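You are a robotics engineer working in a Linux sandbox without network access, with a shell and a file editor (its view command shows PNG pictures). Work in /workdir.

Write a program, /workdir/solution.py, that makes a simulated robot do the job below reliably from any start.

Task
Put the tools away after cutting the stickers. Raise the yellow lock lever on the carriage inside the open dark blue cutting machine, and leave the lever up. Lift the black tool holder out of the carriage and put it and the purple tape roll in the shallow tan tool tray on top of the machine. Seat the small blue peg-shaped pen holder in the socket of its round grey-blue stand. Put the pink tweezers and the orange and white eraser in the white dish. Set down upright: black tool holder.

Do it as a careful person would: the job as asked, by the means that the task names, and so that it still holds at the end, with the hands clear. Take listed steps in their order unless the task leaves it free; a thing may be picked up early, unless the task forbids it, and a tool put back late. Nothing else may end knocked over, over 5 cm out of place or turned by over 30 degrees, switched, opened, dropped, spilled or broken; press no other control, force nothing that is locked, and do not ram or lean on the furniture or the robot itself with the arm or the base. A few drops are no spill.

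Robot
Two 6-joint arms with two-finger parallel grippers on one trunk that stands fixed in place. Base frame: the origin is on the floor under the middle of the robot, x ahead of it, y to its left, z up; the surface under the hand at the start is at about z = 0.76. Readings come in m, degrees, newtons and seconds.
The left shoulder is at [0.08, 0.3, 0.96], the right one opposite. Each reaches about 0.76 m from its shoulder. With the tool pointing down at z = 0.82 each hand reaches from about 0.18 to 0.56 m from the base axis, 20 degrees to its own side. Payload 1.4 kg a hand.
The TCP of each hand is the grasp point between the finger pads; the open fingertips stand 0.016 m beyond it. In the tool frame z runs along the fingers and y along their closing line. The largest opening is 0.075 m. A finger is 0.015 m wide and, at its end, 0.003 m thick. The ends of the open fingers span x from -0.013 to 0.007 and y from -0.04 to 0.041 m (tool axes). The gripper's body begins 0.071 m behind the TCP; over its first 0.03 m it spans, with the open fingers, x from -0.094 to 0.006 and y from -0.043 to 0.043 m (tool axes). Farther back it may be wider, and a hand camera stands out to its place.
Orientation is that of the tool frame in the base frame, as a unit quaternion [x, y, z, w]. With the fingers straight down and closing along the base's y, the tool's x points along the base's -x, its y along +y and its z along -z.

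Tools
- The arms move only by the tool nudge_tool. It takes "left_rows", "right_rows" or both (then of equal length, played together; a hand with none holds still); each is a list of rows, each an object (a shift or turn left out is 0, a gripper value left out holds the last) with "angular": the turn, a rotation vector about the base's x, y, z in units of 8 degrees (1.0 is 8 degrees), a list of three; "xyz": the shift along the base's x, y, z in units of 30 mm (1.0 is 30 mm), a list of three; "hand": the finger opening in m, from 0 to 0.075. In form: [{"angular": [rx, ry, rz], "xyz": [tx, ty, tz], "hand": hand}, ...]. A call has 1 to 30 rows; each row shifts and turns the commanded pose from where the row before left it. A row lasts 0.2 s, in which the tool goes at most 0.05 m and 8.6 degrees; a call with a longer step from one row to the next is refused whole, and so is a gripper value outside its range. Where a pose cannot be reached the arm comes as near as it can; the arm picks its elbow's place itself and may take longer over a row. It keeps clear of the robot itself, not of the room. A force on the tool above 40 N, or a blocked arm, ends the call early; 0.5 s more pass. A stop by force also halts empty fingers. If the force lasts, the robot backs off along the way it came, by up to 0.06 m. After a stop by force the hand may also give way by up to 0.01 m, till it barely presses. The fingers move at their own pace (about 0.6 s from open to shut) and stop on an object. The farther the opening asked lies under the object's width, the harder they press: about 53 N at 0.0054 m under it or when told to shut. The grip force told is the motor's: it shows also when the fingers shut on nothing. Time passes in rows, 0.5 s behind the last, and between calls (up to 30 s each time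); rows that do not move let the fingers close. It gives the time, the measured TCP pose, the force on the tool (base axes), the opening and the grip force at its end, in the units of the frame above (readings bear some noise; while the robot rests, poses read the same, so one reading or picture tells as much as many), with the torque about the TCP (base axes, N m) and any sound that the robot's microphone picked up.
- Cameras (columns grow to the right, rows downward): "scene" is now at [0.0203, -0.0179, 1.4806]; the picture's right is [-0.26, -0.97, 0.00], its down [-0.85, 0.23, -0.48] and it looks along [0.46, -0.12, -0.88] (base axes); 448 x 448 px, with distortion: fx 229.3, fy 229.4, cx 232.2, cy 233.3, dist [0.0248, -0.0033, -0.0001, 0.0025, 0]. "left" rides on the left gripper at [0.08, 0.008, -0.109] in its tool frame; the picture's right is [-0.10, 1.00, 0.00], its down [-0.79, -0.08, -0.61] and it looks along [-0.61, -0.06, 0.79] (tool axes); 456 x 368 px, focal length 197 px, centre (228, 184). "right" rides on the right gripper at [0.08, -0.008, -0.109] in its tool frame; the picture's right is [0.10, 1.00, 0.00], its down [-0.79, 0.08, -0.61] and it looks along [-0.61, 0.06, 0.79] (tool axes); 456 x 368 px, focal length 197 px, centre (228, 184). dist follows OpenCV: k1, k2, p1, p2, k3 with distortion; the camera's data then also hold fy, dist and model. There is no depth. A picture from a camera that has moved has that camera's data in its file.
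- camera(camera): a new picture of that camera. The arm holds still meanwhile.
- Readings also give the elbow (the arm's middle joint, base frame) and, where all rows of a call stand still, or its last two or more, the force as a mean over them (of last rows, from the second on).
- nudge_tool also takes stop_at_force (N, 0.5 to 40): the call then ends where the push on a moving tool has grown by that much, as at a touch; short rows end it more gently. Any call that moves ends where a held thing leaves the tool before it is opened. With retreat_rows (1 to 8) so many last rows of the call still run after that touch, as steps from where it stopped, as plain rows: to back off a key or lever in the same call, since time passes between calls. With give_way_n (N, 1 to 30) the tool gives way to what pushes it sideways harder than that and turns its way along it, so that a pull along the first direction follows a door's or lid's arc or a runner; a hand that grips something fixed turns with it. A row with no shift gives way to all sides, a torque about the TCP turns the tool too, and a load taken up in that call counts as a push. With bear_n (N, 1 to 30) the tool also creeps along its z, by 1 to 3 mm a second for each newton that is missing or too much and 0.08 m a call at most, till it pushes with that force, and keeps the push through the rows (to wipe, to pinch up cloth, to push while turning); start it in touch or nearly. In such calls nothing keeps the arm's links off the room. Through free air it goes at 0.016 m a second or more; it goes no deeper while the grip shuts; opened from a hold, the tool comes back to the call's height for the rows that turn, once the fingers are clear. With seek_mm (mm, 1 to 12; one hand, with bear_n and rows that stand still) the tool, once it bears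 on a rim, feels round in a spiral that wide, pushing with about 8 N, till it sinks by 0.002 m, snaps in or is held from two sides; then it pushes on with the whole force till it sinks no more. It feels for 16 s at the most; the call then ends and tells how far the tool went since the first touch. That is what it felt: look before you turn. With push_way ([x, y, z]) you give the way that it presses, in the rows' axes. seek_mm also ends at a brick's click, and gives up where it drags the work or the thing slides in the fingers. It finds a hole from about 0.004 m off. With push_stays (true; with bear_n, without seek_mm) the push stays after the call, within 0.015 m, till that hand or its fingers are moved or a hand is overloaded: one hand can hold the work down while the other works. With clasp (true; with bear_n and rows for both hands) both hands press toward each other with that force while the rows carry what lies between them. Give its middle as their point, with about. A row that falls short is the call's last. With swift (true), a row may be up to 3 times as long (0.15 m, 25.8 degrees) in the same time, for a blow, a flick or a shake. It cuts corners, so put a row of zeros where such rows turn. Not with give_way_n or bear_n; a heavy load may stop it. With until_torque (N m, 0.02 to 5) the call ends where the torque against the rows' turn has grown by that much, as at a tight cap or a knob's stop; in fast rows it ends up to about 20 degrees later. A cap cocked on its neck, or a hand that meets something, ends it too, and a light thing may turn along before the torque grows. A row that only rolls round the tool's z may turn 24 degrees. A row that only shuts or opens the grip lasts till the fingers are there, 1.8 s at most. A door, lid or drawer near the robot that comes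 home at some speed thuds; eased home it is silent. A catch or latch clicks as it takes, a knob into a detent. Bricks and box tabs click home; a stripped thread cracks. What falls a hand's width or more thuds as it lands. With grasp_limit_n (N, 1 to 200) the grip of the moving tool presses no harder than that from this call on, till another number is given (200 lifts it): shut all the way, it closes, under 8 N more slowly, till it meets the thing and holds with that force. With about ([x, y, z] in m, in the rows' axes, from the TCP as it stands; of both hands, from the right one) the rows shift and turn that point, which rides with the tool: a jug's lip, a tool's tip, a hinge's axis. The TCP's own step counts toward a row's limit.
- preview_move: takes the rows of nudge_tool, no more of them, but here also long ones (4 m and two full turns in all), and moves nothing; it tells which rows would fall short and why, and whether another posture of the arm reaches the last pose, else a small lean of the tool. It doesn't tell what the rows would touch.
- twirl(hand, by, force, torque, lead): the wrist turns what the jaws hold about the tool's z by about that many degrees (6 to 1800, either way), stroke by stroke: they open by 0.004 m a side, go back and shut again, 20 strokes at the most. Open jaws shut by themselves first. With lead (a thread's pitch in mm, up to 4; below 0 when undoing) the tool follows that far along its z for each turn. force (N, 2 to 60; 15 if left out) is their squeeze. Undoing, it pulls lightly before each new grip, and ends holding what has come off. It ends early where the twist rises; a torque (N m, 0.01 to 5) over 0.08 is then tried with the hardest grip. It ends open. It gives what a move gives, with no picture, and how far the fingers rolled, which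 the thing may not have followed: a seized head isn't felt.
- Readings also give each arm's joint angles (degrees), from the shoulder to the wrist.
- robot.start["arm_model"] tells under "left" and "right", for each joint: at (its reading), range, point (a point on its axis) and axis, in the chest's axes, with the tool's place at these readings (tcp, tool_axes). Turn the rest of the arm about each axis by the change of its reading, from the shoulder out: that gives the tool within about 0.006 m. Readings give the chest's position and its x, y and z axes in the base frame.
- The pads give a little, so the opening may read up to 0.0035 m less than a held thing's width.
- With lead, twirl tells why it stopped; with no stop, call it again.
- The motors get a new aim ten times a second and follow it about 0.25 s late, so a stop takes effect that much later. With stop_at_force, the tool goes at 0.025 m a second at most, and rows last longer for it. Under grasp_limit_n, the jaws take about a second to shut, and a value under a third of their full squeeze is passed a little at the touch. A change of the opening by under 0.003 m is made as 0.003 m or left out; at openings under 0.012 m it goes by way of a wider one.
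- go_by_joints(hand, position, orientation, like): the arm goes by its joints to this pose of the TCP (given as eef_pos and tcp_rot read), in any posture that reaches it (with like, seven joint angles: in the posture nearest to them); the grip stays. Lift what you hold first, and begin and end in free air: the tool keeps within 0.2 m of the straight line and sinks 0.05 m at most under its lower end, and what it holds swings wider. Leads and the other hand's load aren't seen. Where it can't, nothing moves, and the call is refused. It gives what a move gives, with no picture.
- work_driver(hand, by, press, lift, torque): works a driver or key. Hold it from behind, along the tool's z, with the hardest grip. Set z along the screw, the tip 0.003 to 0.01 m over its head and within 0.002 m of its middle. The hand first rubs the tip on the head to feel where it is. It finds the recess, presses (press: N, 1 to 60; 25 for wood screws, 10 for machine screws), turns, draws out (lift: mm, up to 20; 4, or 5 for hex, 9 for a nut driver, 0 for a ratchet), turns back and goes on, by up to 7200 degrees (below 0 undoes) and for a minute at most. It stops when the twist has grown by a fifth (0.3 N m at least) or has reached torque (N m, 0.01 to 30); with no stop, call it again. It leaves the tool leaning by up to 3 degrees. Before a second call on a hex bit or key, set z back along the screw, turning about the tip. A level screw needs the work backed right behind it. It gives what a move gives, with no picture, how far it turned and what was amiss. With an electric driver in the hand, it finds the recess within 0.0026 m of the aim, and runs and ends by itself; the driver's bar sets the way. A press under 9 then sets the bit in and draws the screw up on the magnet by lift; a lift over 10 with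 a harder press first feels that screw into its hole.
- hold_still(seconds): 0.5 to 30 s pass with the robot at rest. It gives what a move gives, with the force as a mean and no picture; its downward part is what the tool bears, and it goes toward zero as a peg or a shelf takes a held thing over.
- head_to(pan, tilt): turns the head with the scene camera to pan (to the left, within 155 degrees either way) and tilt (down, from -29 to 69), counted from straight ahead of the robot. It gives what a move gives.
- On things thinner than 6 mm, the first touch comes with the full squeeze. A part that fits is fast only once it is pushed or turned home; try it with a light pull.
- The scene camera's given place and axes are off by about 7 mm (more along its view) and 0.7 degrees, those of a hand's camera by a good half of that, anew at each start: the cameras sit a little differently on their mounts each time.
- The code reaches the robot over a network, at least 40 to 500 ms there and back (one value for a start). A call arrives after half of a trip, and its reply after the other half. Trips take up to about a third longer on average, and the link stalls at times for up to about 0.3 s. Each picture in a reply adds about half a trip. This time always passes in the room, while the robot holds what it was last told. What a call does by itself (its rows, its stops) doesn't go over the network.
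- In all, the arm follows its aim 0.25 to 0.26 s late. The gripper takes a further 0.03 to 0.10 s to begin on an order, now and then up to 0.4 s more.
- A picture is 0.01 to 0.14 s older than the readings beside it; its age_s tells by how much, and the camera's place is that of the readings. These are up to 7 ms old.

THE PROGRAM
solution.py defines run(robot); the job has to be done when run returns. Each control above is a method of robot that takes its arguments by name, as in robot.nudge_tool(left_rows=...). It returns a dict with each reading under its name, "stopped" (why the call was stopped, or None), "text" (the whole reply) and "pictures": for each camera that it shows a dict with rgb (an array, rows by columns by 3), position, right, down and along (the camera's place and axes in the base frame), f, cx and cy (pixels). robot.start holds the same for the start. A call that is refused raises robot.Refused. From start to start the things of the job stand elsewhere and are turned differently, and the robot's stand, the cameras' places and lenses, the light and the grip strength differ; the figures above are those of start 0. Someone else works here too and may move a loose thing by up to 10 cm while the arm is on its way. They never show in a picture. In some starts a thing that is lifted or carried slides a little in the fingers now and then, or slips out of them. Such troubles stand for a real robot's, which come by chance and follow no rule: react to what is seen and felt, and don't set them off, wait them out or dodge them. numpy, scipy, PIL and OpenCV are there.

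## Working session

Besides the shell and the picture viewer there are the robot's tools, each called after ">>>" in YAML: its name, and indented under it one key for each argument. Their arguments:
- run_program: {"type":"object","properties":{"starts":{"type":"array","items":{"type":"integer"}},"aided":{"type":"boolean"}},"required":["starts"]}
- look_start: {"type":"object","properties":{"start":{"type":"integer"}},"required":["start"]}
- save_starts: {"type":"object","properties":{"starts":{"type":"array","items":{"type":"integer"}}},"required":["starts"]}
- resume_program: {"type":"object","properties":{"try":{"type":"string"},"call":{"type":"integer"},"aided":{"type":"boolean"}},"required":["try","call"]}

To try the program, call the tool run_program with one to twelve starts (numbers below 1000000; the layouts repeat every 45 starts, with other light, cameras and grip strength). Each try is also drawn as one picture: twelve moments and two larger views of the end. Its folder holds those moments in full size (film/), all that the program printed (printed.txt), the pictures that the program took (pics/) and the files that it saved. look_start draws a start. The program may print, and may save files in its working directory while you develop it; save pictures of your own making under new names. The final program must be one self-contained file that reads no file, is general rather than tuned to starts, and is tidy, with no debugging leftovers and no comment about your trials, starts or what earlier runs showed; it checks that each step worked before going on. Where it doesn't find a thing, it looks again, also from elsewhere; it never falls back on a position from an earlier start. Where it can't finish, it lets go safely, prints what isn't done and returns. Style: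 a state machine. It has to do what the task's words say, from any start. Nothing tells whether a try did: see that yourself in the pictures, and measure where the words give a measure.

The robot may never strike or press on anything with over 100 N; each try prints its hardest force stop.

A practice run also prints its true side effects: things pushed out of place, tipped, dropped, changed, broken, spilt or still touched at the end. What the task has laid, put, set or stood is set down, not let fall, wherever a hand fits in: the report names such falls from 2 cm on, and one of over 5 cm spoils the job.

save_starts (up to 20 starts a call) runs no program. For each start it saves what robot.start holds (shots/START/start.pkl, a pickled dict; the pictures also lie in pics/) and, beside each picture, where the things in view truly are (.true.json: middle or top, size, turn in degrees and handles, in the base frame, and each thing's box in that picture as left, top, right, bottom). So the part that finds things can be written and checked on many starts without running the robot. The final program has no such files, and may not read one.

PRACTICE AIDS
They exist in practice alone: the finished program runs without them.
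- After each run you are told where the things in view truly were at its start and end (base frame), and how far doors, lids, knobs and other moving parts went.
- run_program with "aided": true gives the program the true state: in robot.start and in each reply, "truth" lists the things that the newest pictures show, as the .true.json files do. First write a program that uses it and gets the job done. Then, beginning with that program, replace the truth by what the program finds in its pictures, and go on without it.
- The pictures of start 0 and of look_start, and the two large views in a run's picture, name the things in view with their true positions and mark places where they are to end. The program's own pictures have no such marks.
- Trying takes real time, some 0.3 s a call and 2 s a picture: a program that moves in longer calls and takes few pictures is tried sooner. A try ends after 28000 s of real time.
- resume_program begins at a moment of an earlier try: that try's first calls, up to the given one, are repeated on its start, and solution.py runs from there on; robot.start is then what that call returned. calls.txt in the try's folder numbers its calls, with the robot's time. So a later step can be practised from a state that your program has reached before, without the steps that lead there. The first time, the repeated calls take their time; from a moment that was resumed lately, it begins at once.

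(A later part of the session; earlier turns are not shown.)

```bash
cd /workdir && cat src/p4*.py && grep -n "def lever_stroke" -B3 -A30 src/p5*.py
```

```text
# ---------------------------------------------------------------- the arms

class Setback(Exception):
    """A step did not go as planned."""


class Arm:
    """One arm, steered by where its hand truly is in the machine's frame.

    The joint readings are off by some degrees. A Kalman filter learns those errors
    from the hand camera's views of the machine: six joint offsets, a twist of the
    hand, a shift of the shoulder, and six joint plays that fade as the arm moves on.
    """

    JOINTS = [0, 1, 3, 4, 5, 6]
    FRICTION = np.array([0.22, 0.8, 0.5, 0.45, 0.28, 0.3]) * DEG
    LASTING = np.r_[np.array([0.8, 0.4, 0.4, 2.2, 1.6, 2.6, 0.25, 0.25, 0.25]) * DEG,
                    np.array([0.7, 0.7, 0.7, 12, 12, 3]) * MM]
    PLAY = np.array([0.16, 0.1, 0.15, 0.15, 0.2, 0.15]) * DEG
    STRAIGHTEST_ELBOW = 21 * DEG
    # The readings trail an elbow that is nearly straight, so at these angles it bends so little in a row.
    ELBOW_PACE = np.array([(24, 30, 36, 44), (0.25, 0.5, 1.5, 9)]) * DEG

    def __init__(self, robot, side):
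        self.robot, self.side = robot, side
        self.sign = 1 if side == "left" else -1
        model = robot.start["arm_model"][side]
        self.chest = frame(np.array(robot.start["chest axes"]).T, robot.start["chest position"])
        self.zero = np.radians(model["at"])[self.JOINTS]
        self.limits = np.radians(model["range"])[self.JOINTS].T
        self.limits[0, 2] = max(self.limits[0, 2], self.STRAIGHTEST_ELBOW)
        self.axes = unit(model["axis"])[self.JOINTS]
        self.hubs = np.array(model["point"])[self.JOINTS]
        self.tool = frame(Rotation.from_matrix(np.array(model["tool_axes"]).T).as_matrix(), model["tcp"])
        self.base = np.eye(4)
        self.errors = np.zeros(21)
        self.doubt = np.diag(np.r_[self.LASTING, self.PLAY] ** 2)
        self.lag = np.array([-self.FRICTION, self.FRICTION])
        self.take_readings(robot.start)
        self.command = self.seen_at = self.angles
        self.mount = inverse(self.read_pose) @ Picture(robot.start["pictures"][side], 1).pose
        self.cast = np.ones(3)
        self.load = None
        self.oriented, self.clicks = False, 0

    # kinematics

    def chain(self, angles, base):
        """The tool's pose by the readings, its twist for each joint, and the joints' places."""
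        pose, axes, hubs = frame(origin=np.zeros(angles.shape[:-1] + (3,))) @ base @ self.chest, [], []
        rotations = turn(self.axes * (angles - self.zero)[..., None])
        links = frame(rotations, self.hubs - times(rotations, self.hubs))
        for joint in range(6):
            axes.append(times(pose[..., :3, :3], self.axes[joint]))
            hubs.append(apply(pose, self.hubs[joint]))
            pose = pose @ links[..., joint, :, :]
        pose, axes, hubs = pose @ self.tool, np.stack(axes, -2), np.stack(hubs, -2)
        swing = np.cross(axes, pose[..., None, :3, 3] - hubs)
        return pose, np.swapaxes(np.concatenate([axes, swing], -1), -1, -2), hubs

    def as_read(self, angles):
        return self.chain(angles, np.eye(4))[:2]

    def as_true(self, angles):
        """The tool's estimated true pose, its twist for each joint, and for each error."""
        pose, jacobian, hubs = self.chain(angles, self.base)
        effect = np.zeros(angles.shape[:-1] + (6, 21))
        effect[..., :6] = jacobian
        effect[..., :3, 6:9] = effect[..., 3:, 9:12] = pose[..., :3, :3]
        effect[..., 3:, 12:15] = np.eye(3)
        effect[..., 15:] = jacobian * self.fading(angles)[..., None, None]
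        overhang = apply(pose, [-0.03, 0, -0.125])[..., None, :] - hubs[..., 3:5, :]
        sag = 0.12 * np.einsum("...ij,...ji->...j", jacobian[..., :3, 3:5], np.cross(UP, overhang))
        return twisted(pose, effect @ self.errors + times(jacobian[..., 3:5], sag)), jacobian, effect

    def fading(self, angles):
        return np.exp(-np.linalg.norm(angles - self.seen_at, axis=-1) / (25 * DEG))

    def solve(self, poses, start=None, model=None, margin=2 * DEG, lever=0.2, elbow=0):
        """Joint angles for poses, and whether they reach them. The lever weighs turns against shifts."""
        angles = np.broadcast_to(self.angles if start is None else start, poses.shape[:-2] + (6,))
        low, high = self.limits + [[margin], [-margin]]
        low[2] = max(low[2], elbow)
        weight = np.array([lever, lever, lever, 1, 1, 1])
        for _ in range(25):
            pose, jacobian = (model or self.as_true)(angles)[:2]
            miss, jacobian = twist_between(pose, poses) * weight, jacobian * weight[:, None]
            if abs(miss).max() < 1e-5:
                break
            pull = times(np.swapaxes(jacobian, -1, -2), miss)
            free = np.where(pull > 0, angles < high, angles > low)
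            jacobian = jacobian * free[..., None, :]
            normal = np.swapaxes(jacobian, -1, -2) @ jacobian
            damping = 2e-5 + 0.2 * np.linalg.norm(miss, axis=-1)[..., None, None] ** 2
            step = np.linalg.solve(normal + damping * np.eye(6), (pull * free)[..., None])[..., 0]
            angles = np.clip(angles + step / np.maximum(1, abs(step).max(-1, keepdims=True) / 0.4), low, high)
        return angles, np.linalg.norm(miss, axis=-1) < 0.5 * MM

    def reach(self, poses, start=None, slack=1):
        """Joint angles for poses; where one is just out of reach, the tool's lean gives way."""
        angles, reached = self.solve(poses, start)
        if not reached.all():
            angles = self.solve(poses, angles, lever=0.03)[0]
            miss = twist_between(self.as_true(angles)[0], poses)
            trace("  stretch", abs(miss.reshape(-1, 6)).max(0) * ([1 / DEG] * 3 + [1e3] * 3))  # dev
            if abs(miss[..., :3]).max() > slack * 12 * DEG or abs(miss[..., 3:]).max() > slack * 4 * MM:
                raise Setback(f"the {self.side} arm can't reach there")
        return angles

    def facing(self, poses):
        """An easy posture turned toward each pose, to start solving from."""
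        x, y, _ = np.moveaxis(apply(inverse(self.base @ self.chest) @ poses, WRIST) - self.hubs[0], -1, 0)
        return self.zero + np.multiply.outer(np.arctan2(y, x) * self.axes[0, 2] - self.zero[0], np.eye(6)[0])

    def strain(self, angles):
        """A cost that grows near the joints' limits and near a stretched or singular posture."""
        margins = np.minimum(angles - self.limits[0], self.limits[1] - angles)
        jacobian = self.as_read(angles)[1] * np.array([0.2, 0.2, 0.2, 1, 1, 1])[:, None]
        weakest = np.linalg.svd(jacobian, compute_uv=False)[..., -1]
        return 5 * np.exp(-margins / (6 * DEG)).sum(-1) + (0.04 / (weakest + 1e-3)) ** 2

    @property
    def shoulder(self):
        return apply(self.base @ self.chest, self.hubs[0] + (self.hubs[1] - self.hubs[0]) * UP)

    @property
    def pose(self):
        return self.as_true(self.angles)[0]

    def take_readings(self, reply):
        side = self.side
        rotation = Rotation.from_quat(reply[side + "_tcp_rot"]).as_matrix()
        self.read_pose = frame(rotation, reply[side + "_eef_pos"])
        read = np.radians(reply[side + "_joint angles"])[self.JOINTS]
        self.angles = self.solve(self.read_pose, read, self.as_read, -20 * DEG)[0]
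        self.opening = reply[side + "_gripper_width"]

    # seeing

    def picture(self):
        picture = Picture(self.robot.camera(camera=self.side)["pictures"][self.side], self.cast)
        picture.blind = picture.covered(hand_parts(self.opening), self.mount, 3)
        return picture

    def calibrate_camera(self):
        """Finds the camera's place on the hand from the open fingers against a light background."""
        shot = self.robot.camera(camera=self.side)["pictures"][self.side]
        self.cast = colour_cast(shot["rgb"])
        match = search(finger_edges(self.opening), Picture(shot, self.cast), self.mount,
                       doubt_of(0.3, 4), self.mount[:3, 3])
        if match.score > 0.8:
            self.mount = match.camera
        return match.score > 0.8

    def take_bearings(self, picture):
        """Corrects the hand's pose by the machine's edges in the picture; tells if they were found."""
        keep = np.r_[np.ones(15), np.full(6, self.fading(self.angles))]
        self.errors, self.seen_at = self.errors * keep, self.angles
        self.doubt = self.doubt * np.outer(keep, keep) + np.diag(
            np.r_[0.03 * self.LASTING, self.PLAY * np.sqrt(1.1 - keep[15:] ** 2)] ** 2)
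        pose, _, effect = self.as_true(self.angles)
        doubt = effect @ self.doubt @ effect.T
        match = Match(MACHINE, picture, pose @ self.mount, doubt, pose[:3, 3])
        if match.score < 0.8 or np.trace(doubt[:3, :3]) > DEG ** 2:
            match = search(MACHINE, picture, pose @ self.mount, doubt * 1.5, pose[:3, 3])
        self.last_match = match  # dev
        if match.score < 0.6 or match.count * match.score ** 2 < 25:
            return False
        gain = self.doubt @ effect.T @ np.linalg.inv(doubt)
        left = np.linalg.inv(np.linalg.inv(doubt) + match.information)
        self.errors = self.errors + gain @ match.twist
        self.doubt = self.doubt - gain @ (doubt - left) @ gain.T
        return True

    def look(self):
        """A picture with the camera's true pose in the machine's frame."""
        picture = self.picture()
        if self.load:
            picture.blind |= picture.covered(self.load.kind.parts, inverse(self.load.pose) @ self.mount, 4)
        before = self.pose  # dev
        picture.sure = self.take_bearings(picture)
        trace("  look", self.side, picture.sure, "%.2f" % self.last_match.score, self.last_match.count, fmt(before, self.pose))  # dev
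        self.oriented |= picture.sure
        picture.pose = self.pose @ self.mount
        note_look(self, picture)  # dev
        return picture

    # moving

    def nudge(self, rows, **options):
        reply = self.robot.nudge_tool(**{self.side + "_rows": rows}, **options)
        self.take_readings(reply)
        self.clicks += "click" in (reply.get("heard") or "")
        note_move(self)  # dev
        if reply["stopped"]:
            self.command = self.angles
            raise Setback(f"the {self.side} arm was stopped: {reply['stopped']}")
        return reply

    def follow(self, path, learn=True):
        """Goes through joint angles, one a row, leading each joint by what its friction takes."""
        lead, anchor, commands = self.command - self.angles, self.angles, [self.command]
        resting, driven = 0.8 * self.lag + 0.2 * self.lag.mean(0), np.zeros((2, 6), bool)
        for angles in path:
            ways = np.array([anchor - angles, angles - anchor]) > 0.08 * DEG
            moving = ways.any(0)
            lead = np.where(moving, (self.lag * ways).sum(0), np.clip(lead, *resting))
            anchor, driven = np.where(moving, angles, anchor), np.where(moving, ways, driven)
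            commands.append(anchor + lead)
        complete = self.play(np.array(commands), np.r_[self.angles[2], path[:, 2]])
        behind = anchor - self.angles
        if not complete or learn and abs(behind).max() > 4.5 * DEG:
            trace("  resync", np.degrees(behind))  # dev
            self.command = self.angles + lead
        elif learn:
            self.lag += (0.2 * driven.any(0) + 0.25 * driven) * np.clip(behind, -self.FRICTION / 2, self.FRICTION / 2)

    def play(self, commands, elbows):
        """Sends commanded joint angles as rows that are short and slow enough; tells if none fell short."""
        poses = self.as_read(commands)[0]
        steps = twist_between(poses[:-1], poses[1:])
        sizes = np.c_[np.linalg.norm(steps.reshape(-1, 2, 3), axis=2) / [8.3 * DEG, 0.048],
                      abs(np.diff(elbows)) / np.interp(np.minimum(elbows[1:], elbows[:-1]), *self.ELBOW_PACE)]
        rows = [as_row(step / parts) for step, parts in zip(steps, 1 + sizes.max(1).astype(int)) for _ in range(parts)]
        rows += [{}] * (6 if elbows[-3:].min() < 33 * DEG else 0)
        replies = [self.nudge(rows[first:first + 30]) for first in range(0, len(rows), 30)]
        self.command = commands[-1]
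        return not any("out of reach" in reply["text"] for reply in replies)

    def glide(self, *poses, speed=0.08, learn=True, slack=1):
        """Goes along straight lines through poses, easing in and out."""
        corners = np.array([self.pose, *poses])
        steps = twist_between(corners[:-1], corners[1:])
        lengths = np.maximum(np.linalg.norm(steps[:, 3:], axis=1), 0.2 * np.linalg.norm(steps[:, :3], axis=1))
        run = np.r_[0, np.cumsum(lengths + 1e-9)]
        place = np.interp(eased(run[-1] / speed) * run[-1], run, np.arange(len(run)))
        leg = np.minimum(place.astype(int), len(steps) - 1)
        self.follow(self.reach(twisted(corners[leg], steps[leg] * (place - leg)[:, None]), slack=slack), learn)

    def retreat(self, pose, speed):
        """Goes toward a pose in free air as straight as the joints allow."""
        self.glide(pose, speed=speed, learn=False, slack=5)

    def settle(self, pose, tolerance=1 * MM):
        """Corrects the last millimetres in free air; tells if the hand has at least come close."""
        for slack in (1, 1, 1, 2, 2, 2):
            if np.linalg.norm(pose[:3, 3] - self.pose[:3, 3]) > slack * tolerance:
                self.glide(pose, speed=0.02)
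        return np.linalg.norm(pose[:3, 3] - self.pose[:3, 3]) < 8 * MM

    def sink(self, pose, tolerance, speed=0.012):
        """Goes down slowly to the pose; tells if nothing kept the hand above it."""
        self.glide(pose, speed=speed, learn=False)
        trace("  sink", fmt(pose, self.pose))  # dev
        return self.pose[2, 3] - pose[2, 3] < tolerance

    def touch_down(self, pose, beyond):
        """Sinks to the pose, and at most that much farther, until something bears the hand."""
        for depth in np.arange(2 * MM, beyond + MM, 3 * MM):
            if not self.sink(moved(pose, -depth * UP), 3.5 * MM):
                break

    def swing(self, *postures):
        """Goes through joint angles at an even pace."""
        corners = np.array([self.angles, *postures])
        pace = np.array([3.0, 3.0, 2.5, 1.6, 1.6, 1.6])
        run = np.r_[0, np.cumsum((abs(np.diff(corners, axis=0)) * pace).max(1) + 1e-9)]
        times_of = eased(run[-1] * 1.2) * run[-1]
        self.follow(np.array([np.interp(times_of, run, column) for column in corners.T]).T)

    def relax(self):
        """Takes all lead out of the command, so that the hand stays put when contact changes."""
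        self.play(np.linspace(self.command, self.angles, 3), np.full(3, self.angles[2]))

    def holds(self):
        return self.load is not None and self.load.grip.fits(self.opening)

    def fingers(self, opening, force=200):
        self.nudge([{"hand": float(opening)}, {}], grasp_limit_n=force)


def as_row(twist):
    return {"angular": (twist[:3] / (8 * DEG)).tolist(), "xyz": (twist[3:] / 0.03).tolist()}


def eased(seconds):
    """The share of a move that is done after each row."""
    count = int(np.ceil(seconds * 1.3 / 0.2)) + 1
    speed = np.minimum(1, np.minimum(np.arange(count) + 1, (count - np.arange(count)) * 0.6) / max(1, count / 4))
    return np.cumsum(speed) / speed.sum()
282-    return None if patch is None or patch.sum() < 12 else picture.hits(centroid(patch), 0.843)
283-
284-
285:def lever_stroke(first, last):
286-    """The fingertip's way round the pivot between two angles (degrees), at the height of the lever's tab."""
287-    angles = np.linspace(first, last, 9)
288-    radii = np.interp(angles, (-22, 0, 20), (25.3, 23.3, 22.8)) * MM
289-    return LEVER_PIVOT + 0.8447 * UP - yawed(angles)[:, :, 0] * radii[:, None]
290-
291-
292-def in_tray(place):
293-    return (abs(place[:2] - [0.074, 0.1]) < [0.025, 0.095]).all()
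294-
295-
296-def stands_in_tray(picture, place):
297-    """Whether the holder shows about there in the tray, and upright rather than toppled."""
298-    rotations = np.eye(3), *yawed(np.arange(0, 360, 45)) @ turn([0, HOLDER.rests[1][0] * DEG, 0])
299-    upright, *toppled = (HOLDER.match(frame(rotation, [*place[:2], TRAY_FLOOR]), picture, picture.pose,
300-                                      doubt_of(0, 4))[1] for rotation in rotations)
301-    trace("  holder fit %.2f %.2f" % (upright, max(toppled)))  # dev
302-    return upright > max(0.68, *toppled)
303-
304-
305-def seen_in_dish(kind, picture, dish):
306-    """Whether the thing's colour, even if paled by the white round it, shows inside the dish's rim."""
307-    inside = picture.covered([apply(dish.pose, lathe((55, 40)))], picture.pose)
308-    hue, saturation, light = kind.colours[0].ranges
309-    colour = Colour(hue + [-8, 8], saturation * [0.55, 1], light).mask(picture)
310-    resting = moved(dish.pose, 0.015 * UP)
311-    area = np.mean([picture.covered([apply(resting @ frame(yawed(heading)), kind.coloured)], picture.pose).sum()
312-                    for heading in (0, 45, 90, 135)])
313-    return (colour & inside).sum() > (0.07 if kind is TWEEZERS else 0.2) * area
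```

```bash
cd /workdir && sed -n 1,95p src/p7*.py; cat src/p3*.py; sed -n 235,284p src/p5*.py
```

```text
# ---------------------------------------------------------------- the job

LEVER = "lever"
CHORES = {HOLDER: "the tray", TAPE: "the tray", PEN: "its stand", TWEEZERS: "the dish", ERASER: "the dish"}
CONTAINERS = {PEN: STAND, TWEEZERS: DISH, ERASER: DISH}
MOST_TRIES = 8
MOST_SETBACKS = 45
AWKWARD = 8

# Where the fingertips stand while the hand's camera looks at the lever.
LEVER_VIEW = np.array([-48, 10, 868]) * MM
# The holder's way (mm) out of the sleeve, clear of the housing's lip above it.
SLEEVE_EXIT = np.array([(0, 0, 25), (-3, 0, 33), (-8, 0, 39), (-35, 0, 48)]) * MM
# The nib's way round the socket's wall, a point for each row; it draws the loose stand to its middle.
STIRRING = np.array([yawed(30 * row) @ [np.interp(row, (0, 2, 12, 27, 29), (2, 5.5, 4.8, 4.3, 0)), 0, 20.5]
                     for row in range(30)]) * MM
# Places to look at for a thing that is missing.
LOOKOUTS = [np.array([x, y, TABLE]) for x, y in product((-0.36, -0.15), (-0.14, -0.42, 0.14, 0.42))]
LOOKOUTS.append(np.array([0.07, 0.1, TRAY_FLOOR]))


class Job:
    """The state machine: each state is a method that returns the next one."""

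    def __init__(self, robot):
        self.robot = robot
        self.arms = [Arm(robot, "left"), Arm(robot, "right")]
        self.direction = robot.start["head pan, tilt"][0]
        self.located = False
        self.carriage, self.lever = 0.0, 0
        self.things, self.last_places = {HOLDER: self.holder_in_sleeve()}, {}
        self.done, self.tries, self.failures = set(), Counter(), defaultdict(list)
        self.chore = self.arm = self.plan = self.release = None

    def run(self):
        state, setbacks = self.prepare, 0
        while state:
            trace("==", state.__name__, getattr(self.chore, "name", self.chore))  # dev
            try:
                state = state()
            except Exception as trouble:  # Whatever has gone wrong, a held thing must still be set down safely.
                print("Setback:", trouble)
                trace("SETBACK", trouble if isinstance(trouble, Setback) else __import__("traceback").format_exc())  # dev
                self.tries[self.chore] += 1
                setbacks += 1
                state = self.recover if setbacks < MOST_SETBACKS else self.give_up
        self.report()

    def report(self):
        if LEVER not in self.done:
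            print("Not done: raising the lock lever.")
        for kind, place in CHORES.items():
            if kind not in self.done:
                print(f"Not done: putting the {kind.name} in {place}.")

    # states

    def prepare(self):
        """Calibrates the hands' cameras against the wall."""
        for arm in self.arms:
            arm.glide(moved(arm.pose, 0.1 * UP), speed=0.15)
            for heading, lean in ((0, 60), (30 * arm.sign, 70), (-20 * arm.sign, 75)):
                arm.swing(arm.solve(frame(aim(heading, lean), [0.45, 0.33 * arm.sign, 1.1]))[0])
                if arm.calibrate_camera():
                    break
            self.park(arm)
        return self.survey

    def survey(self):
        """Looks over the table with the head, with both arms out of the way."""
        for arm in self.arms:
            self.park(arm)
        chores = [kind for kind in CHORES if kind not in self.done]
        unseen = [kind for kind in (DISH, STAND, TAPE, ERASER, TWEEZERS, PEN)
                  if kind in chores or kind in map(CONTAINERS.get, chores)]
        for pan, tilt in ((0, 54), (-20, 48), (20, 60), (-45, 50), (45, 50)):
            if self.located and not unseen:
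                break
            self.robot.head_to(pan=self.direction + pan, tilt=tilt)
            shot = self.robot.camera(camera="scene")["pictures"]["scene"]
            picture = Picture(shot, colour_cast(shot["rgb"]))
            if self.place_head_camera(picture):
                unseen = [kind for kind in unseen if not self.notice(kind, picture) and kind not in self.things]
        return self.choose if self.located else None

    def choose(self):
        """Takes up the first step that is still open."""
        for self.chore in (LEVER, *CHORES):
            locked = self.chore is HOLDER and LEVER not in self.done
            if self.chore not in self.done and self.tries[self.chore] < MOST_TRIES and not locked:
                return self.unlock if self.chore is LEVER else self.approach
        return None



# ---------------------------------------------------------------- the machine and the hand
# All places are in the machine's frame: x into the machine from the axis of the
# carriage's sleeve, y to the left from its middle, z up from the floor.

TABLE = 0.76
TABLE_EDGE = -0.38
COVER_TOP = 0.7955
TRAY_FLOOR = 0.886
SLEEVE = np.array([0.0, 0.010, 0.804])
LEVER_PIVOT = np.array([0.013, -0.0045, 0.0])
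LEVER_OPEN = 75
WRIST = np.array([-0.044, 0.0, -0.165])

MACHINE = Edges([
    (-65.6, 225, 795.7, -65.6, -225, 795.7, 0.87, -0.08, 0.19, 0),        # cover, hinge side
    (-202.7, 208, 795, -202.7, -208, 795, 0.79, 0.19, -0.34, 1),          # cover, orange strip
    (-195, 229.1, 795.5, -78, 229.1, 795.5, 0.3, -0.14, 0.21, 0),         # cover, ends
    (-78, -228.8, 795.5, -195, -228.8, 795.5, 0.3, -0.14, 0.21, 0),
    (-181, 173.2, 795.8, -79, 173.2, 795.8, 0.53, 0, -0.03, 1),           # cover, white lines
    (-181, -172.7, 795.8, -79, -172.7, 795.8, 0.53, 0, -0.03, 1),
    (-42.7, 215, 792, -42.7, -215, 792, -0.94, 0.03, -0.04, 0),           # bed
    (28.4, 150, 805.2, 28.4, -150, 805.2, 1.09, -0.02, 0.02, 1),          # feed rod
    (13.3, 210, 876, 13.3, -210, 876, -0.55, 0.04, -0.13, 0),             # housing, lip
    (22.8, 210, 893.2, 22.8, -20, 893.2, -0.79, 0.04, -0.09, 0),          # housing, top
    (14.1, 230.8, 806, 14.1, 230.8, 872, -0.43, -0.09, 0.14, 0),          # side panels
    (14.1, -229.9, 872, 14.1, -229.9, 806, -0.62, -0.09, 0.17, 0),
    (22, 231.6, 894, 112, 231.6, 894, -0.32, -0.09, 0.18, 0),
    (107.5, 192, 887, 107.5, 8, 887, 0.65, 0.12, -0.17, 0),               # tray, back
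    (-29, 182, 801.7, -29, 222, 801.7, 0.6, -0.02, 0.02, 0),              # mat guides
    (-29, -222, 801.7, -29, -182, 801.7, 0.6, -0.02, 0.02, 0),
    (23.3, -45, 905.2, 23.3, -215, 905.2, -0.82, 0.04, -0.07, 0),         # control panel
], blocks=[
    (-13, -12, 800, 13, 24, 853), (17, -16, 818, 36, 35, 866), (17, -228, 879, 34, 228, 891),
    (-29, 233, 760, 120, 266, 891), (-29, -266, 760, 120, -233, 891), (-54, 233, 760, 0, 266, 834),
    (-54, -266, 760, 0, -233, 834), (27, -222, 897, 116, -32, 904), (-201, -228, 772, -67, 228, 794.5),
    (-130, -228, 790, -128, 228, 800.5),                                  # hides edges seen too flat
])

MACHINE_PARTS = [cuboid((-203, -60), (-229, 229), (785, 796)),
                 np.r_[cuboid((-65, 140), (-266, 266), (760, 840)), cuboid((-40, 140), (-266, 266), [895])],
                 cuboid((22, 125), (-225, -28), (895, 927))]


def finger_edges(opening):
    """The outline of both fingers in the tool frame, as the hand's camera sees it."""
    rows = []
    for start, end, contrast in (((-42.4, 1.7, -25.4), (-10.9, -0.2, 9.6), -1),
                                 ((7.2, 18.1, -40.8), (6.6, 4.5, -5.9), 1),
                                 ((6.8, 4.5, 0.6), (6.9, 1.6, 14.4), 1)):
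        start, end = np.array([start, end]) + [0, opening / MM / 2, 0]
        rows.append((*start, *end, contrast, 0, 0, 0))
        rows.append((*end * [1, -1, 1], *start * [1, -1, 1], contrast, 0, 0, 0))
    return Edges(rows)


def hand_parts(opening):
    """The gripper's body and its two fingers as convex parts in the tool frame."""
    sections = (((-10, 7), (0, 2), [16]), ((-22, 7), (0, 5), [-4]),
                ((-52, 7), (0, 20), [-42]), ((-70, 7), (0, 24), [-70]))
    finger = np.concatenate([cuboid(*section) for section in sections]) + [0, opening / 2, 0]
    return [cuboid((-94, 8), (-47, 47), (-85, -62)), finger, finger * [1, -1, 1]]


def top_view(picture, camera, height, xs, ys):
    """The picture laid on a level plane: its layers, and where they are valid."""
    pixels = picture.pixels(np.stack([*np.meshgrid(xs, ys, indexing="ij"),
                                      np.full((len(xs), len(ys)), height)], -1), camera)
    return sample(cv2.GaussianBlur(picture.layers, (0, 0), 0.7), pixels), picture.shows(pixels, 0)


def tints(layers):
    """Light, and the red and blue tints relative to it."""
    light = layers[..., 0]
    return light, layers[..., 1] / (light + 10), layers[..., 2] / (light + 10)


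def find_machine(picture):
    """The robot's base in the machine's frame, found by the blue cover; None if it isn't seen."""
    grid = np.arange(-1.1, 1.1, 0.01)
    candidates = []
    for heading in range(-90, 91, 3):
        base = frame(yawed(-heading))
        layers, valid = top_view(picture, base @ picture.pose, COVER_TOP, grid, grid)
        light, red, blue = tints(layers)
        cover = (valid & (blue > 0.1) & (red < 0.02) & (light > 25)).astype(np.float32)
        merit = cv2.blur(cover, (45, 13)) * 2.5 - cv2.blur(cover, (51, 19)) * 2.5 * 0.9
        row, column = np.unravel_index(merit.argmax(), merit.shape)
        candidates.append((merit.max(), heading, moved(base, [-0.134 - grid[row], -grid[column], 0])))
    middle = np.array([-0.08, 0.0, 0.82])
    for _, _, base in sorted(candidates, reverse=True)[:4]:
        match = search(MACHINE, picture, base @ picture.pose, doubt_of((1, 1, 2.5), 12), middle)
        if match.score > 0.5 and match.count > 60:
            base = match.camera @ inverse(picture.pose)
            level = yawed(heading_of(base))
            return frame(level, (middle - level @ apply(inverse(base), middle)) * [1, 1, 0])
    return None
            middle, radius = cv2.minEnclosingCircle(contour)
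            depth = apply(inverse(picture.pose), picture.hits(np.array(middle), TABLE + 0.02))[2]
            share = 2 * (radius + 0.5) * min(depth, 1.2) / picture.focal[0] / size
            if radius < 1.2 or not 0.25 < share < 8 or cv2.contourArea(contour, True) > 0:
                continue
            (x, y), reach = np.round(middle).astype(int), int(3 * radius + 6)
            window = np.s_[max(y - reach, 0):y + reach, max(x - reach, 0):x + reach]
            blob = cv2.fillConvexPoly(np.zeros_like(mask), cv2.convexHull(contour), 1)[window] > 0
            blob &= ~picture.blind[window]
            if (mask[window] & blob).sum() > 0.4 * blob.sum():
                found.append(fit_blob(kind, picture, blob, trim[window], window, surfaces))
    distinct = []
    for sighting in sorted(found, key=lambda sighting: -sighting.score):
        if sighting.score > 0.3 and all(np.linalg.norm(sighting.middle - s.middle) > 0.03 for s in distinct):
            distinct.append(sighting)
    return distinct


def level(height):
    """One endless level surface."""
    return ((height, (-9, 9), (-9, 9)),)


LEVER_COLOUR = Colour((-85, -52), (0.25, 9), (25, 999))
LEVER_PARTS = [cuboid((-13.7, -2), (-6.9, -2.1), (840, 848.7)), cuboid((-14.5, 0), (-8.3, -0.7), (835.7, 840.7))]
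CARRIAGE = Outline([cuboid((17, 22), (-14, 33), (817.5, 865.5))], [(0.7, 0, 0)])


def lever_angle(picture, shift):
    """How far the lock lever stands open (degrees), given the carriage's shift along y; None if unseen."""
    parts = LEVER_PARTS + [cuboid((0, 13), (-8.3, -0.7), (835.7, 840.7))]
    camera = moved(picture.pose, [0, -shift, 0])
    near = picture.covered([cuboid((-16, 18), (-36, 2), (832, 852))], camera, 2)
    yellow = LEVER_COLOUR.mask(picture) & near
    fits = []
    for angle in range(0, LEVER_OPEN + 1, 5):
        swing = twisted(frame(), np.r_[UP * angle * DEG, 0, 0, 0], LEVER_PIVOT)
        drawn = picture.covered([apply(swing, part) for part in parts], camera) & ~picture.blind
        fits.append(((drawn & yellow).sum() / max((drawn | yellow).sum(), 1), angle))
    return max(fits)[1] if max(fits)[0] > 0.3 else None


def lever_place(picture):
    """The middle of the biggest yellow patch along the carriage's rail; None if there is none."""
    rail = picture.covered([cuboid((-16, 18), (-190, 190), (832, 852))], picture.pose)
    count, labels = cv2.connectedComponents((LEVER_COLOUR.mask(picture) & rail).astype(np.uint8))
    patch = max((labels == label for label in range(1, count)), key=np.sum, default=None)
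    return None if patch is None or patch.sum() < 12 else picture.hits(centroid(patch), 0.843)
```

```bash
cd /workdir && ls runs/038_start86 runs/038_start86/pics | head -60; head -70 runs/038_start86/out.txt | cut -c1-220
```

```text
runs/038_start86:
calls.txt
film
film.png
log.pkl
out.txt
pics
printed.txt
solution.py

runs/038_start86/pics:
000_left.json
000_left.png
000_right.json
000_right.png
000_scene.json
000_scene.png
004_left.json
004_left.png
010_right.json
010_right.png
014_scene.json
014_scene.png
018_left.json
018_left.png
021_left.json
021_left.png
025_left.json
025_left.png
028_left.json
028_left.png
034_left.json
034_left.png
049_left.json
049_left.png
054_scene.json
054_scene.png
058_left.json
058_left.png
062_left.json
062_left.png
064_left.json
064_left.png
070_left.json
070_left.png
080_left.json
080_left.png
083_left.json
083_left.png
085_left.json
085_left.png
091_left.json
091_left.png
098_left.json
098_left.png
100_left.json
100_left.png
114_left.json
114_left.png
119_scene.json
  0    0 == prepare None
  8   25 == survey None
 10   26   saw dish 0.96 [-167 -403  780] hd 0  
 10   26   saw stand 0.96 [-237  100  775] hd 0  
 10   26   saw tape roll 0.85 [-167  395  768] hd 0  
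 10   26   saw eraser 0.56 [-284 -310  766] hd -54  
 10   26   saw tweezers 0.66 [-277  -48  763] hd 163  
 10   26   saw pen holder 0.93 [-313  274  785] hd 0  
 10   26 == choose None
 10   26 == unlock lever
 10   26 poke left -15/61
 12   38   travelled -15/46 [-183.5   59.2 1000. ] [-0.2 -0.4  0.   1.1 -1.6  2.7]
 13   38   look left True 1.00 222 [-4.6  0.9  3.4 10.1  7.2  2.5]
 14   41   travelled -15/61 [-86.5  13.6 905.8] [ 0.2  0.5 -0.2 -0.7  0.2 -0.6]
 15   41   look left True 1.00 213 [ 0.1 -0.1 -0.1  0.1  1.6 -0.6]
 18   48   look left True 1.00 238 [-0.1 -0.  -0.1 -1.  -2.2 -0.2]
 18   48   carriage 0.73 33 0.2
 18   48 lever angle 0 [-0.  -0.   0.8]
 20   52   look left True 0.91 243 [ 0.  -0.  -0.1  0.1 -0.3 -0.3]
 20   52   carriage 0.69 24 0.0
 25   57   look left True 0.90 230 [ 0.  -0.  -0.1 -0.1 -0.7 -0.1]
 25   57   carriage 0.62 23 -0.2
 37   80   look left True 0.90 243 [ 0.1  0.1 -0.1 -0.3 -0.1 -1.1]
 37   80   carriage 0.33 14 -0.2
 37   80 lever angle None [-0.  -0.1  0.8]
 37   80 SETBACK the lock lever can't be seen
 37   80 == recover lever
 37   80 == survey lever
 41   92   saw dish 0.95 [-168 -403  780] hd 0  err [-2.5  0.8]
 41   92   saw stand 0.91 [-238   99  775] hd 0  err [ 1.2 -0.7]
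 41   92   saw tape roll 0.92 [-164  394  768] hd 0  err [1.9 2. ]
 41   92   saw eraser 0.65 [-284 -307  766] hd -45  err [-0.4  4.5]
 41   92   saw tweezers 0.63 [-279  -48  763] hd 163  err [-13.7   3.5]
 41   92   saw pen holder 0.87 [-308  279  775] hd -153 LYING err [1.  3.3]
 41   92 == choose lever
 41   92 == unlock lever
 41   92 poke left -20/64
 43  103   travelled -20/64 [-86.5 -43.1 905. ] [ 0.2  0.6 -0.1 -1.   1.1 -9.4]
 44  103   look left True 0.99 204 [ 0.1 -0.1  0.2  1.4  2.   0.4]
 47  106   look left True 0.89 215 [ 0.  -0.  -0.1 -1.1 -1.4 -0.3]
 47  106   carriage 0.62 28 -53.8
 47  106 lever angle 0 [-0.  -0.1  0.8]
 49  109   look left True 0.87 209 [-0.1  0.  -0.1 -0.1 -0.3 -0.2]
 49  109   carriage 0.68 23 -54.0
 54  115   look left True 0.86 177 [-0.   0.  -0.  -0.  -0.  -0.2]
 54  115   carriage 0.63 22 -53.7
 60  128   heard : click
 62  133   look left True 0.89 216 [ 0.1  0.1 -0.1 -0.5 -0.2 -1.4]
 62  133   carriage 0.66 29 -55.3
 62  133 lever angle 75 [-0.  -0.1  0.8]
 62  133 == choose lever
 62  133 == approach black tool holder
 62  133 plan left 9:-20/64
 62  133 == extract black tool holder
 64  136   look left True 0.89 213 [ 0.  -0.   0.   0.2  0.   0.1]
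 64  136   carriage 0.67 31 -55.5
 66  138   look left True 0.88 194 [-0.  -0.  -0.1 -0.2 -0.5  0.2]
 66  138   carriage 0.67 29 -55.4
 71  144   look left True 0.86 153 [-0.  -0.   0.   0.  -0.  -0.1]
 72  146   closing [-0.1 -0.1  0.1  0.2  0.2 -0.4]
 73  148   closed 16.6 [-0.1  0.1  0.1 -0.1  0.2 -1.4]
 74  151   lifted [ 0.3  0.3 -0.1 -0.5 -0.2 22.1]
 75  155 == carry black tool holder
 76  159   travelled -10/64 [ 51.9 173.3 978.8] [ 0.1  0.4 -0.1 -0.7 -0.2 -1.9]
 77  159   load err [-0.7  1.5 -2. ] tilt est 0.4 true 0 w 16.3
 77  159   look left True 1.00 60 [-0.1 -0.1 -0.1 -1.3 -0.1  0.7]
 77  159 == set_down black tool holder
 79  161   load err [-1.8  0.7 -1.5] tilt est 0.8 true 1 w 16.3
 79  161   look left True 1.00 108 [-0.1 -0.2  0.   0.8 -0.2 -0.2]
 82  166   sink [ 0.1  0.1  0.1 -0.7  0.4  0.4]
```

```bash
cd /workdir && cat dev/pics.py; cat dev/t92.py; cat dev/t90.py; cat dev/tail.py; sed -n 15,42p runs/038_start86/calls.txt | cut -c1-200
```

```text
import sys,cv2,numpy as np,glob
# pics.py RUN n n n ... : pictures by file number
ims=[]
for n in sys.argv[2:]:
    f=glob.glob(f'/workdir/runs/{sys.argv[1]}/pics/{int(n):03d}_*.png')[0]; im=cv2.imread(f); im=(255*(im/255.)**.7).astype('uint8')
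    if 'scene' not in f: im=im[::-1,::-1].copy()
    im=cv2.resize(im,(456,368)); cv2.putText(im,n,(3,14),0,.45,(0,255,255)); ims.append(im)
while len(ims)%3: ims.append(ims[0]*0)
cv2.imwrite('/workdir/view/a.png',np.vstack([np.hstack(ims[i:i+3]) for i in range(0,len(ims),3)]))
import pickle,sys,re,numpy as np
sys.path.insert(0,'/workdir'); import importlib.util
spec=importlib.util.spec_from_file_location('s','/workdir/solution.py'); S=importlib.util.module_from_spec(spec); spec.loader.exec_module(S)
L=pickle.load(open(f'runs/{sys.argv[1]}/log.pkl','rb')); side=sys.argv[2]; a,b=int(sys.argv[3]),int(sys.argv[4])
class R: start=L[0][2]
arm=S.Arm(R,side); cmd=arm.read_pose.copy()
for i,(n,kw,o) in enumerate(L):
    if n!='nudge_tool' or isinstance(o,str) or side+'_rows' not in kw: continue
    for r in kw[side+'_rows']:
        cmd=S.twisted(cmd,np.r_[np.array(r.get('angular',[0,0,0]))*8*S.DEG,np.array(r.get('xyz',[0,0,0]))*.03])
    arm.take_readings(o)
    if o['stopped']: cmd=arm.read_pose.copy()
    q=arm.solve(cmd,arm.angles,arm.as_read,-20*S.DEG)[0]
    extra=' | '.join(l for l in o['text'].split('\n') if not re.match(r'(t|left_|right_|chest|head|left joints allow|right joints allow)',l))
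    if a<=i<=b: print(i,len(kw[side+'_rows']),'tcp',np.round(arm.read_pose[:3,3]*1e3),'q',np.round(np.degrees(arm.angles)),'cmd-q',np.round(np.degrees(q-arm.angles),1),'F',o[side+'_ft_force'],extra[:200])
print(np.degrees(arm.limits))
import pickle,glob,sys,numpy as np
for r in sorted(glob.glob('runs/0[23][0-9]_start*')):
    if int(r[5:8])<int(sys.argv[1]): continue
    try: L=pickle.load(open(r+'/log.pkl','rb'))
    except Exception: continue
    seq=[]
    for i,(n,kw,o) in enumerate(L):
        if isinstance(o,str): continue
        for t in o.get('truth',[]) or []:
            if t['name']=='holder lock lever':
                v=t['now']
                pass
                if not seq or seq[-1][1]!=v: seq.append((i,v))
    meas=[l.split()[0]+':'+l.split()[4] for l in open(r+'/out.txt') if 'lever angle' in l]
    print(r[5:],seq,meas)


# ---- development only
import pickle as _pickle, time as _time
np.set_printoptions(precision=1, suppress=True, linewidth=170)
_R = None
NAMES = {HOLDER:'contour holder',TAPE:'washi tape',PEN:'pen holder',TWEEZERS:'craft tweezers',ERASER:'eraser',STAND:'holder stand',DISH:'sorting dish'}
class _Rec:
    def __init__(s, robot):
        s._r=robot; s.start=robot.start; s.Refused=robot.Refused; s.L=[('start',{},robot.start)]; s.truth={}; s.t=0; s.M=None; s.old=[]
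        import os
        if os.path.exists('/workdir/dev/replay.txt'):
            r,n=open('/workdir/dev/replay.txt').read().split(); s.old=_pickle.load(open(f'/workdir/runs/{r}/log.pkl','rb'))[:int(n)+1]; s.start=s.old[0][2]; s.L=[s.old[0]]
        s.note(s.start); s.out=open('out.txt','w'); s.job=None
    def note(s,o):
        s.fresh=[]
        for t in o.get('truth',[]) or []:
            if 'centre' in t or 'centre' not in s.truth.get(t['name'],{}): s.truth[t['name']]=t; s.fresh.append(t['name'])
        h=s.truth.get('craft plotter')
        if h and 'centre' in h and s.M is None:
            a=np.radians(h['yaw']+90); s.M=frame(yawed(h['yaw']+90),np.array([*h['centre'][:2],0])-yawed(h['yaw']+90)@[.032,0,0])
    def fault(s,n,kw):
        import os,json
        if 'faults' not in s.__dict__:
            F=json.load(open('/workdir/dev/faults.json')) if os.path.exists('/workdir/dev/faults.json') else {}
            s.faults=dict(F.get(os.getcwd().split('start')[-1].split('/')[0],F.get('any',{})))
        a=s.job and s.job.arm
        if n=='nudge_tool' and a and a.load and a.load.kind.name in s.faults:
            k=a.load.kind.name; s.faults[k]-=1
            if s.faults[k]<=0:
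                R=kw[a.side+'_rows']; R=R[:max(1,int(round(len(R)*(1+s.faults.pop(k)))))]
                s._r.nudge_tool(**{a.side+'_rows':R})
                s._r.nudge_tool(**{a.side+'_rows':[{'hand':min(.075,a.opening+.02)},{},{}]}); o=s._r.nudge_tool(**{a.side+'_rows':[{'hand':0.},{},{},{}]})
                trace('INJECT drop',k,apply(a.base,o[a.side+'_eef_pos'])*1e3); o['stopped']='dropped'
                return o
        return getattr(s._r,n)(**kw)
    def __getattr__(s,n):
        def f(**kw):
            if len(s.L)<len(s.old):
                assert s.old[len(s.L)][0]==n,(len(s.L),n,s.old[len(s.L)][0]); o=s.old[len(s.L)][2]
                if isinstance(o,str): s.L.append((n,kw,o)); raise s.Refused(o)
            else:
                try: o=s.fault(n,kw)
                except s.Refused as e: s.L.append((n,kw,str(e))); raise
            s.L.append((n,kw,o)); s.note(o); s.t=o.get('t',s.t)
            if 'heard' in o.get('text',''): trace('  heard',o['text'].split('heard')[1][:60].strip())
            if n=='camera' and s.job and s.job.arm and s.job.arm.side==kw['camera']:
                a=s.job.arm; o['est']=dict(mount=a.mount,load=a.load and (a.load.kind.name,a.load.pose),cast=a.cast,pose=a.pose,opening=a.opening)
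                if a.load and NAMES[a.load.kind] in s.fresh and s.M is not None:
                    t=s.truth[NAMES[a.load.kind]]; P=a.pose@a.load.pose; e=Sighting(a.load.kind,P,0,0).middle-apply(inverse(s.M),t['centre'])
                    trace('  load err',e*1e3,'tilt est %.1f true'%np.degrees(np.arccos(min(1,P[2,2]))),t['tilt'],'w %.1f'%(a.opening*1e3))
            return o
        return f
def trace(*a):
    if _R: print('%3d %4.0f'%(len(_R.L)-1,_R.t),*a,file=_R.out,flush=True)
def note_look(a,p):
    if _R and 'est' in _R.L[-1][2]: _R.L[-1][2]['est'].update(pose=a.pose,sure=p.sure,load=a.load and (a.load.kind.name,a.load.pose))
def note_move(a):
    if _R and a.load and NAMES[a.load.kind] in _R.fresh and _R.M is not None and 'centre' in _R.truth[NAMES[a.load.kind]]:
        t=_R.truth[NAMES[a.load.kind]]; P=a.pose@a.load.pose; e=np.r_[a.pose[:3,:3].T@(apply(inverse(_R.M),t['centre'])-Sighting(a.load.kind,P,0,0).middle)*1e3,t['tilt']-np.degrees(np.arccos(min(1,P[2,2])))]
        if abs(e-getattr(a.load,"was",0)).max()>6: trace('  SLIDE? tool xyz, tilt',e,'w %.1f'%(a.opening*1e3))
        a.load.was=e
def fmt(a,b): return twist_between(a,b)*([1/DEG]*3+[1e3]*3)
def describe(P):
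    z=P[:3,2]; h=np.degrees(np.arctan2(-P[0,1],P[1,1])); l=np.degrees(np.arctan2(z[:2]@[np.cos(h*DEG),np.sin(h*DEG)],-z[2])); return '%.0f/%.0f'%(h,l)+('/r%.0f'%np.degrees(np.arcsin(P[2,1])) if abs(P[2,1])>.05 else '')
def trace_thing(job,s):
    t=_R.truth.get(NAMES[s.kind]) if _R else None; e=''
    if t and _R.M is not None and ('centre' in t or 'top' in t): e='err %s'%((s.middle-apply(inverse(_R.M),t.get('centre',t.get('top'))))[:2]*1e3)
    trace('  saw',s.kind.name,'%.2f'%s.score+'*'*s.exact,np.round(s.middle*1e3).astype(int),'hd %.0f'%heading_of(s.pose),'' if s.upright else 'LYING',e)
def drill(job,name,count,seed=0):
    import os
    kind=[k for k in CHORES if k.name==name][0]; rng=np.random.default_rng(int(os.getcwd().split('start')[-1].split('/')[0])+seed)
    real=job.choose; left=[count]; home=[]
    if kind is not HOLDER: job.done={LEVER,*CHORES}-{kind}
    def topple():
        job.chore=kind; job.done.discard(kind); job.tries.clear(); job.failures.clear(); left[0]-=1; th=job.things[kind]
        for _ in range(300):
            if kind is HOLDER:
                p=np.array([(-.03,rng.uniform(-.05,.1),.792),(rng.uniform(-.19,-.07),rng.uniform(-.05,.2),COVER_TOP),(rng.uniform(-.19,-.07),rng.uniform(-.05,.2),COVER_TOP),(.07,rng.uniform(.03,.17),TRAY_FLOOR)][rng.integers(4)]); break
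            p=(home[0]+yawed(rng.uniform(0,360))@[rng.uniform(.02,.09),0,0])*[1,1,0]+TABLE*UP
            if -.335<p[0] and (p[0]<-.24 or abs(p[1])>.27+.038*(p[0]>-.1)) and all(apart(p,o.middle)>.045+o.kind.radius for o in job.things.values() if o.kind is not kind): break
        plan=None
        while plan is None:
            T=frame(turn(yawed(rng.uniform(0,360))@[rng.uniform(18,30)*DEG,0,0]),p+rng.uniform(.008,.025)*UP)@frame(yawed(np.arange(0,360,10)))
            plan=plan_grasp(job.arms,th,PEG_GRIPS,(T,np.zeros(36)),job.obstacles(),job.obstacles(),[])
        job.plan=plan; job.use(plan.arm,th.middle); job.travel(raised(job.arm,job.grasp_pose(),.06)); job.arm.look()
        if th.in_sleeve: job.extract()
        else:
            job.arm.fingers(.04); job.arm.glide(job.grasp_pose(),speed=.04); job.arm.look(); job.arm.settle(job.grasp_pose()); job.close_on_thing(); job.arm.glide(moved(job.arm.pose,.045*UP),speed=.03)
        job.hover((T,np.zeros(36))); job.arm.glide(job.release,speed=.04); job.arm.load=None; job.arm.fingers(.06); job.arm.retreat(withdrawn(job.arm.pose,.05),.06)
        trace('INJECT topple',p*1e3); job.lose(kind,p)
        return job.survey
    def choose():
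        if kind in job.things and not home: home.append(job.things[kind].middle)
        if kind is HOLDER:
            job.done|=set(CHORES)-{kind}
            if LEVER not in job.done: return real()
        if left[0] and kind in job.things and (kind in job.done or left[0]==count and job.things[kind].upright):
            if kind is PEN and kind in job.done:
                s=job.things[STAND].pose[:3,3]; job.things[PEN]=Sighting(PEN,frame(origin=s+4*MM*UP),TABLE+4*MM,1,True)
            return topple
        return real()
    job.choose=choose; job.run()
def run(robot):
    global _R
    _R=_Rec(robot); t0=_time.process_time()
    try:
        _R.job=Job(_R)
        import json,os
        F=json.load(open('/workdir/dev/faults.json'))
        if 'drill' in F: drill(_R.job,*F['drill'])
        else:
            if os.getcwd().split('start')[-1].split('/')[0] in F.get('giveup',{}):
                global MOST_SETBACKS
                MOST_SETBACKS=1; name=F['giveup'][os.getcwd().split('start')[-1].split('/')[0]]; job=_R.job; real=job.hover
                def hover(t):
                    ok=real(t)
                    if job.chore.name==name: raise Setback('INJECT give up')
                    return ok
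                job.hover=hover
            _R.job.run()
    except Exception:
        import traceback; trace(traceback.format_exc()); raise
    finally:
        trace('cpu %.0f'%(_time.process_time()-t0))
        if _R.M is not None:
            for k,n in NAMES.items():
                t=_R.truth.get(n,{})
                if 'centre' in t: trace('last',n,np.round(apply(inverse(_R.M),t['centre'])*1e3),t.get('tilt'))
        _pickle.dump(_R.L,open('log.pkl','wb'))
15 41.1 s camera
16 46.8 s nudge_tool
17 48.5 s nudge_tool
18 48.7 s camera
19 51.8 s nudge_tool
20 52.0 s camera
21 53.4 s nudge_tool
22 54.5 s nudge_tool
23 55.6 s nudge_tool
24 57.1 s nudge_tool
25 57.3 s camera
26 58.8 s nudge_tool
27 60.1 s nudge_tool
28 61.5 s nudge_tool
29 62.8 s nudge_tool
30 64.1 s nudge_tool
31 65.4 s nudge_tool
32 68.5 s nudge_tool
33 70.4 s nudge_tool
34 72.7 s nudge_tool
35 75.6 s nudge_tool
36 79.8 s nudge_tool
37 80.0 s camera
38 86.9 s nudge_tool
39 90.4 s nudge_tool
40 91.7 s head_to
41 91.9 s camera
42 99.6 s nudge_tool
```

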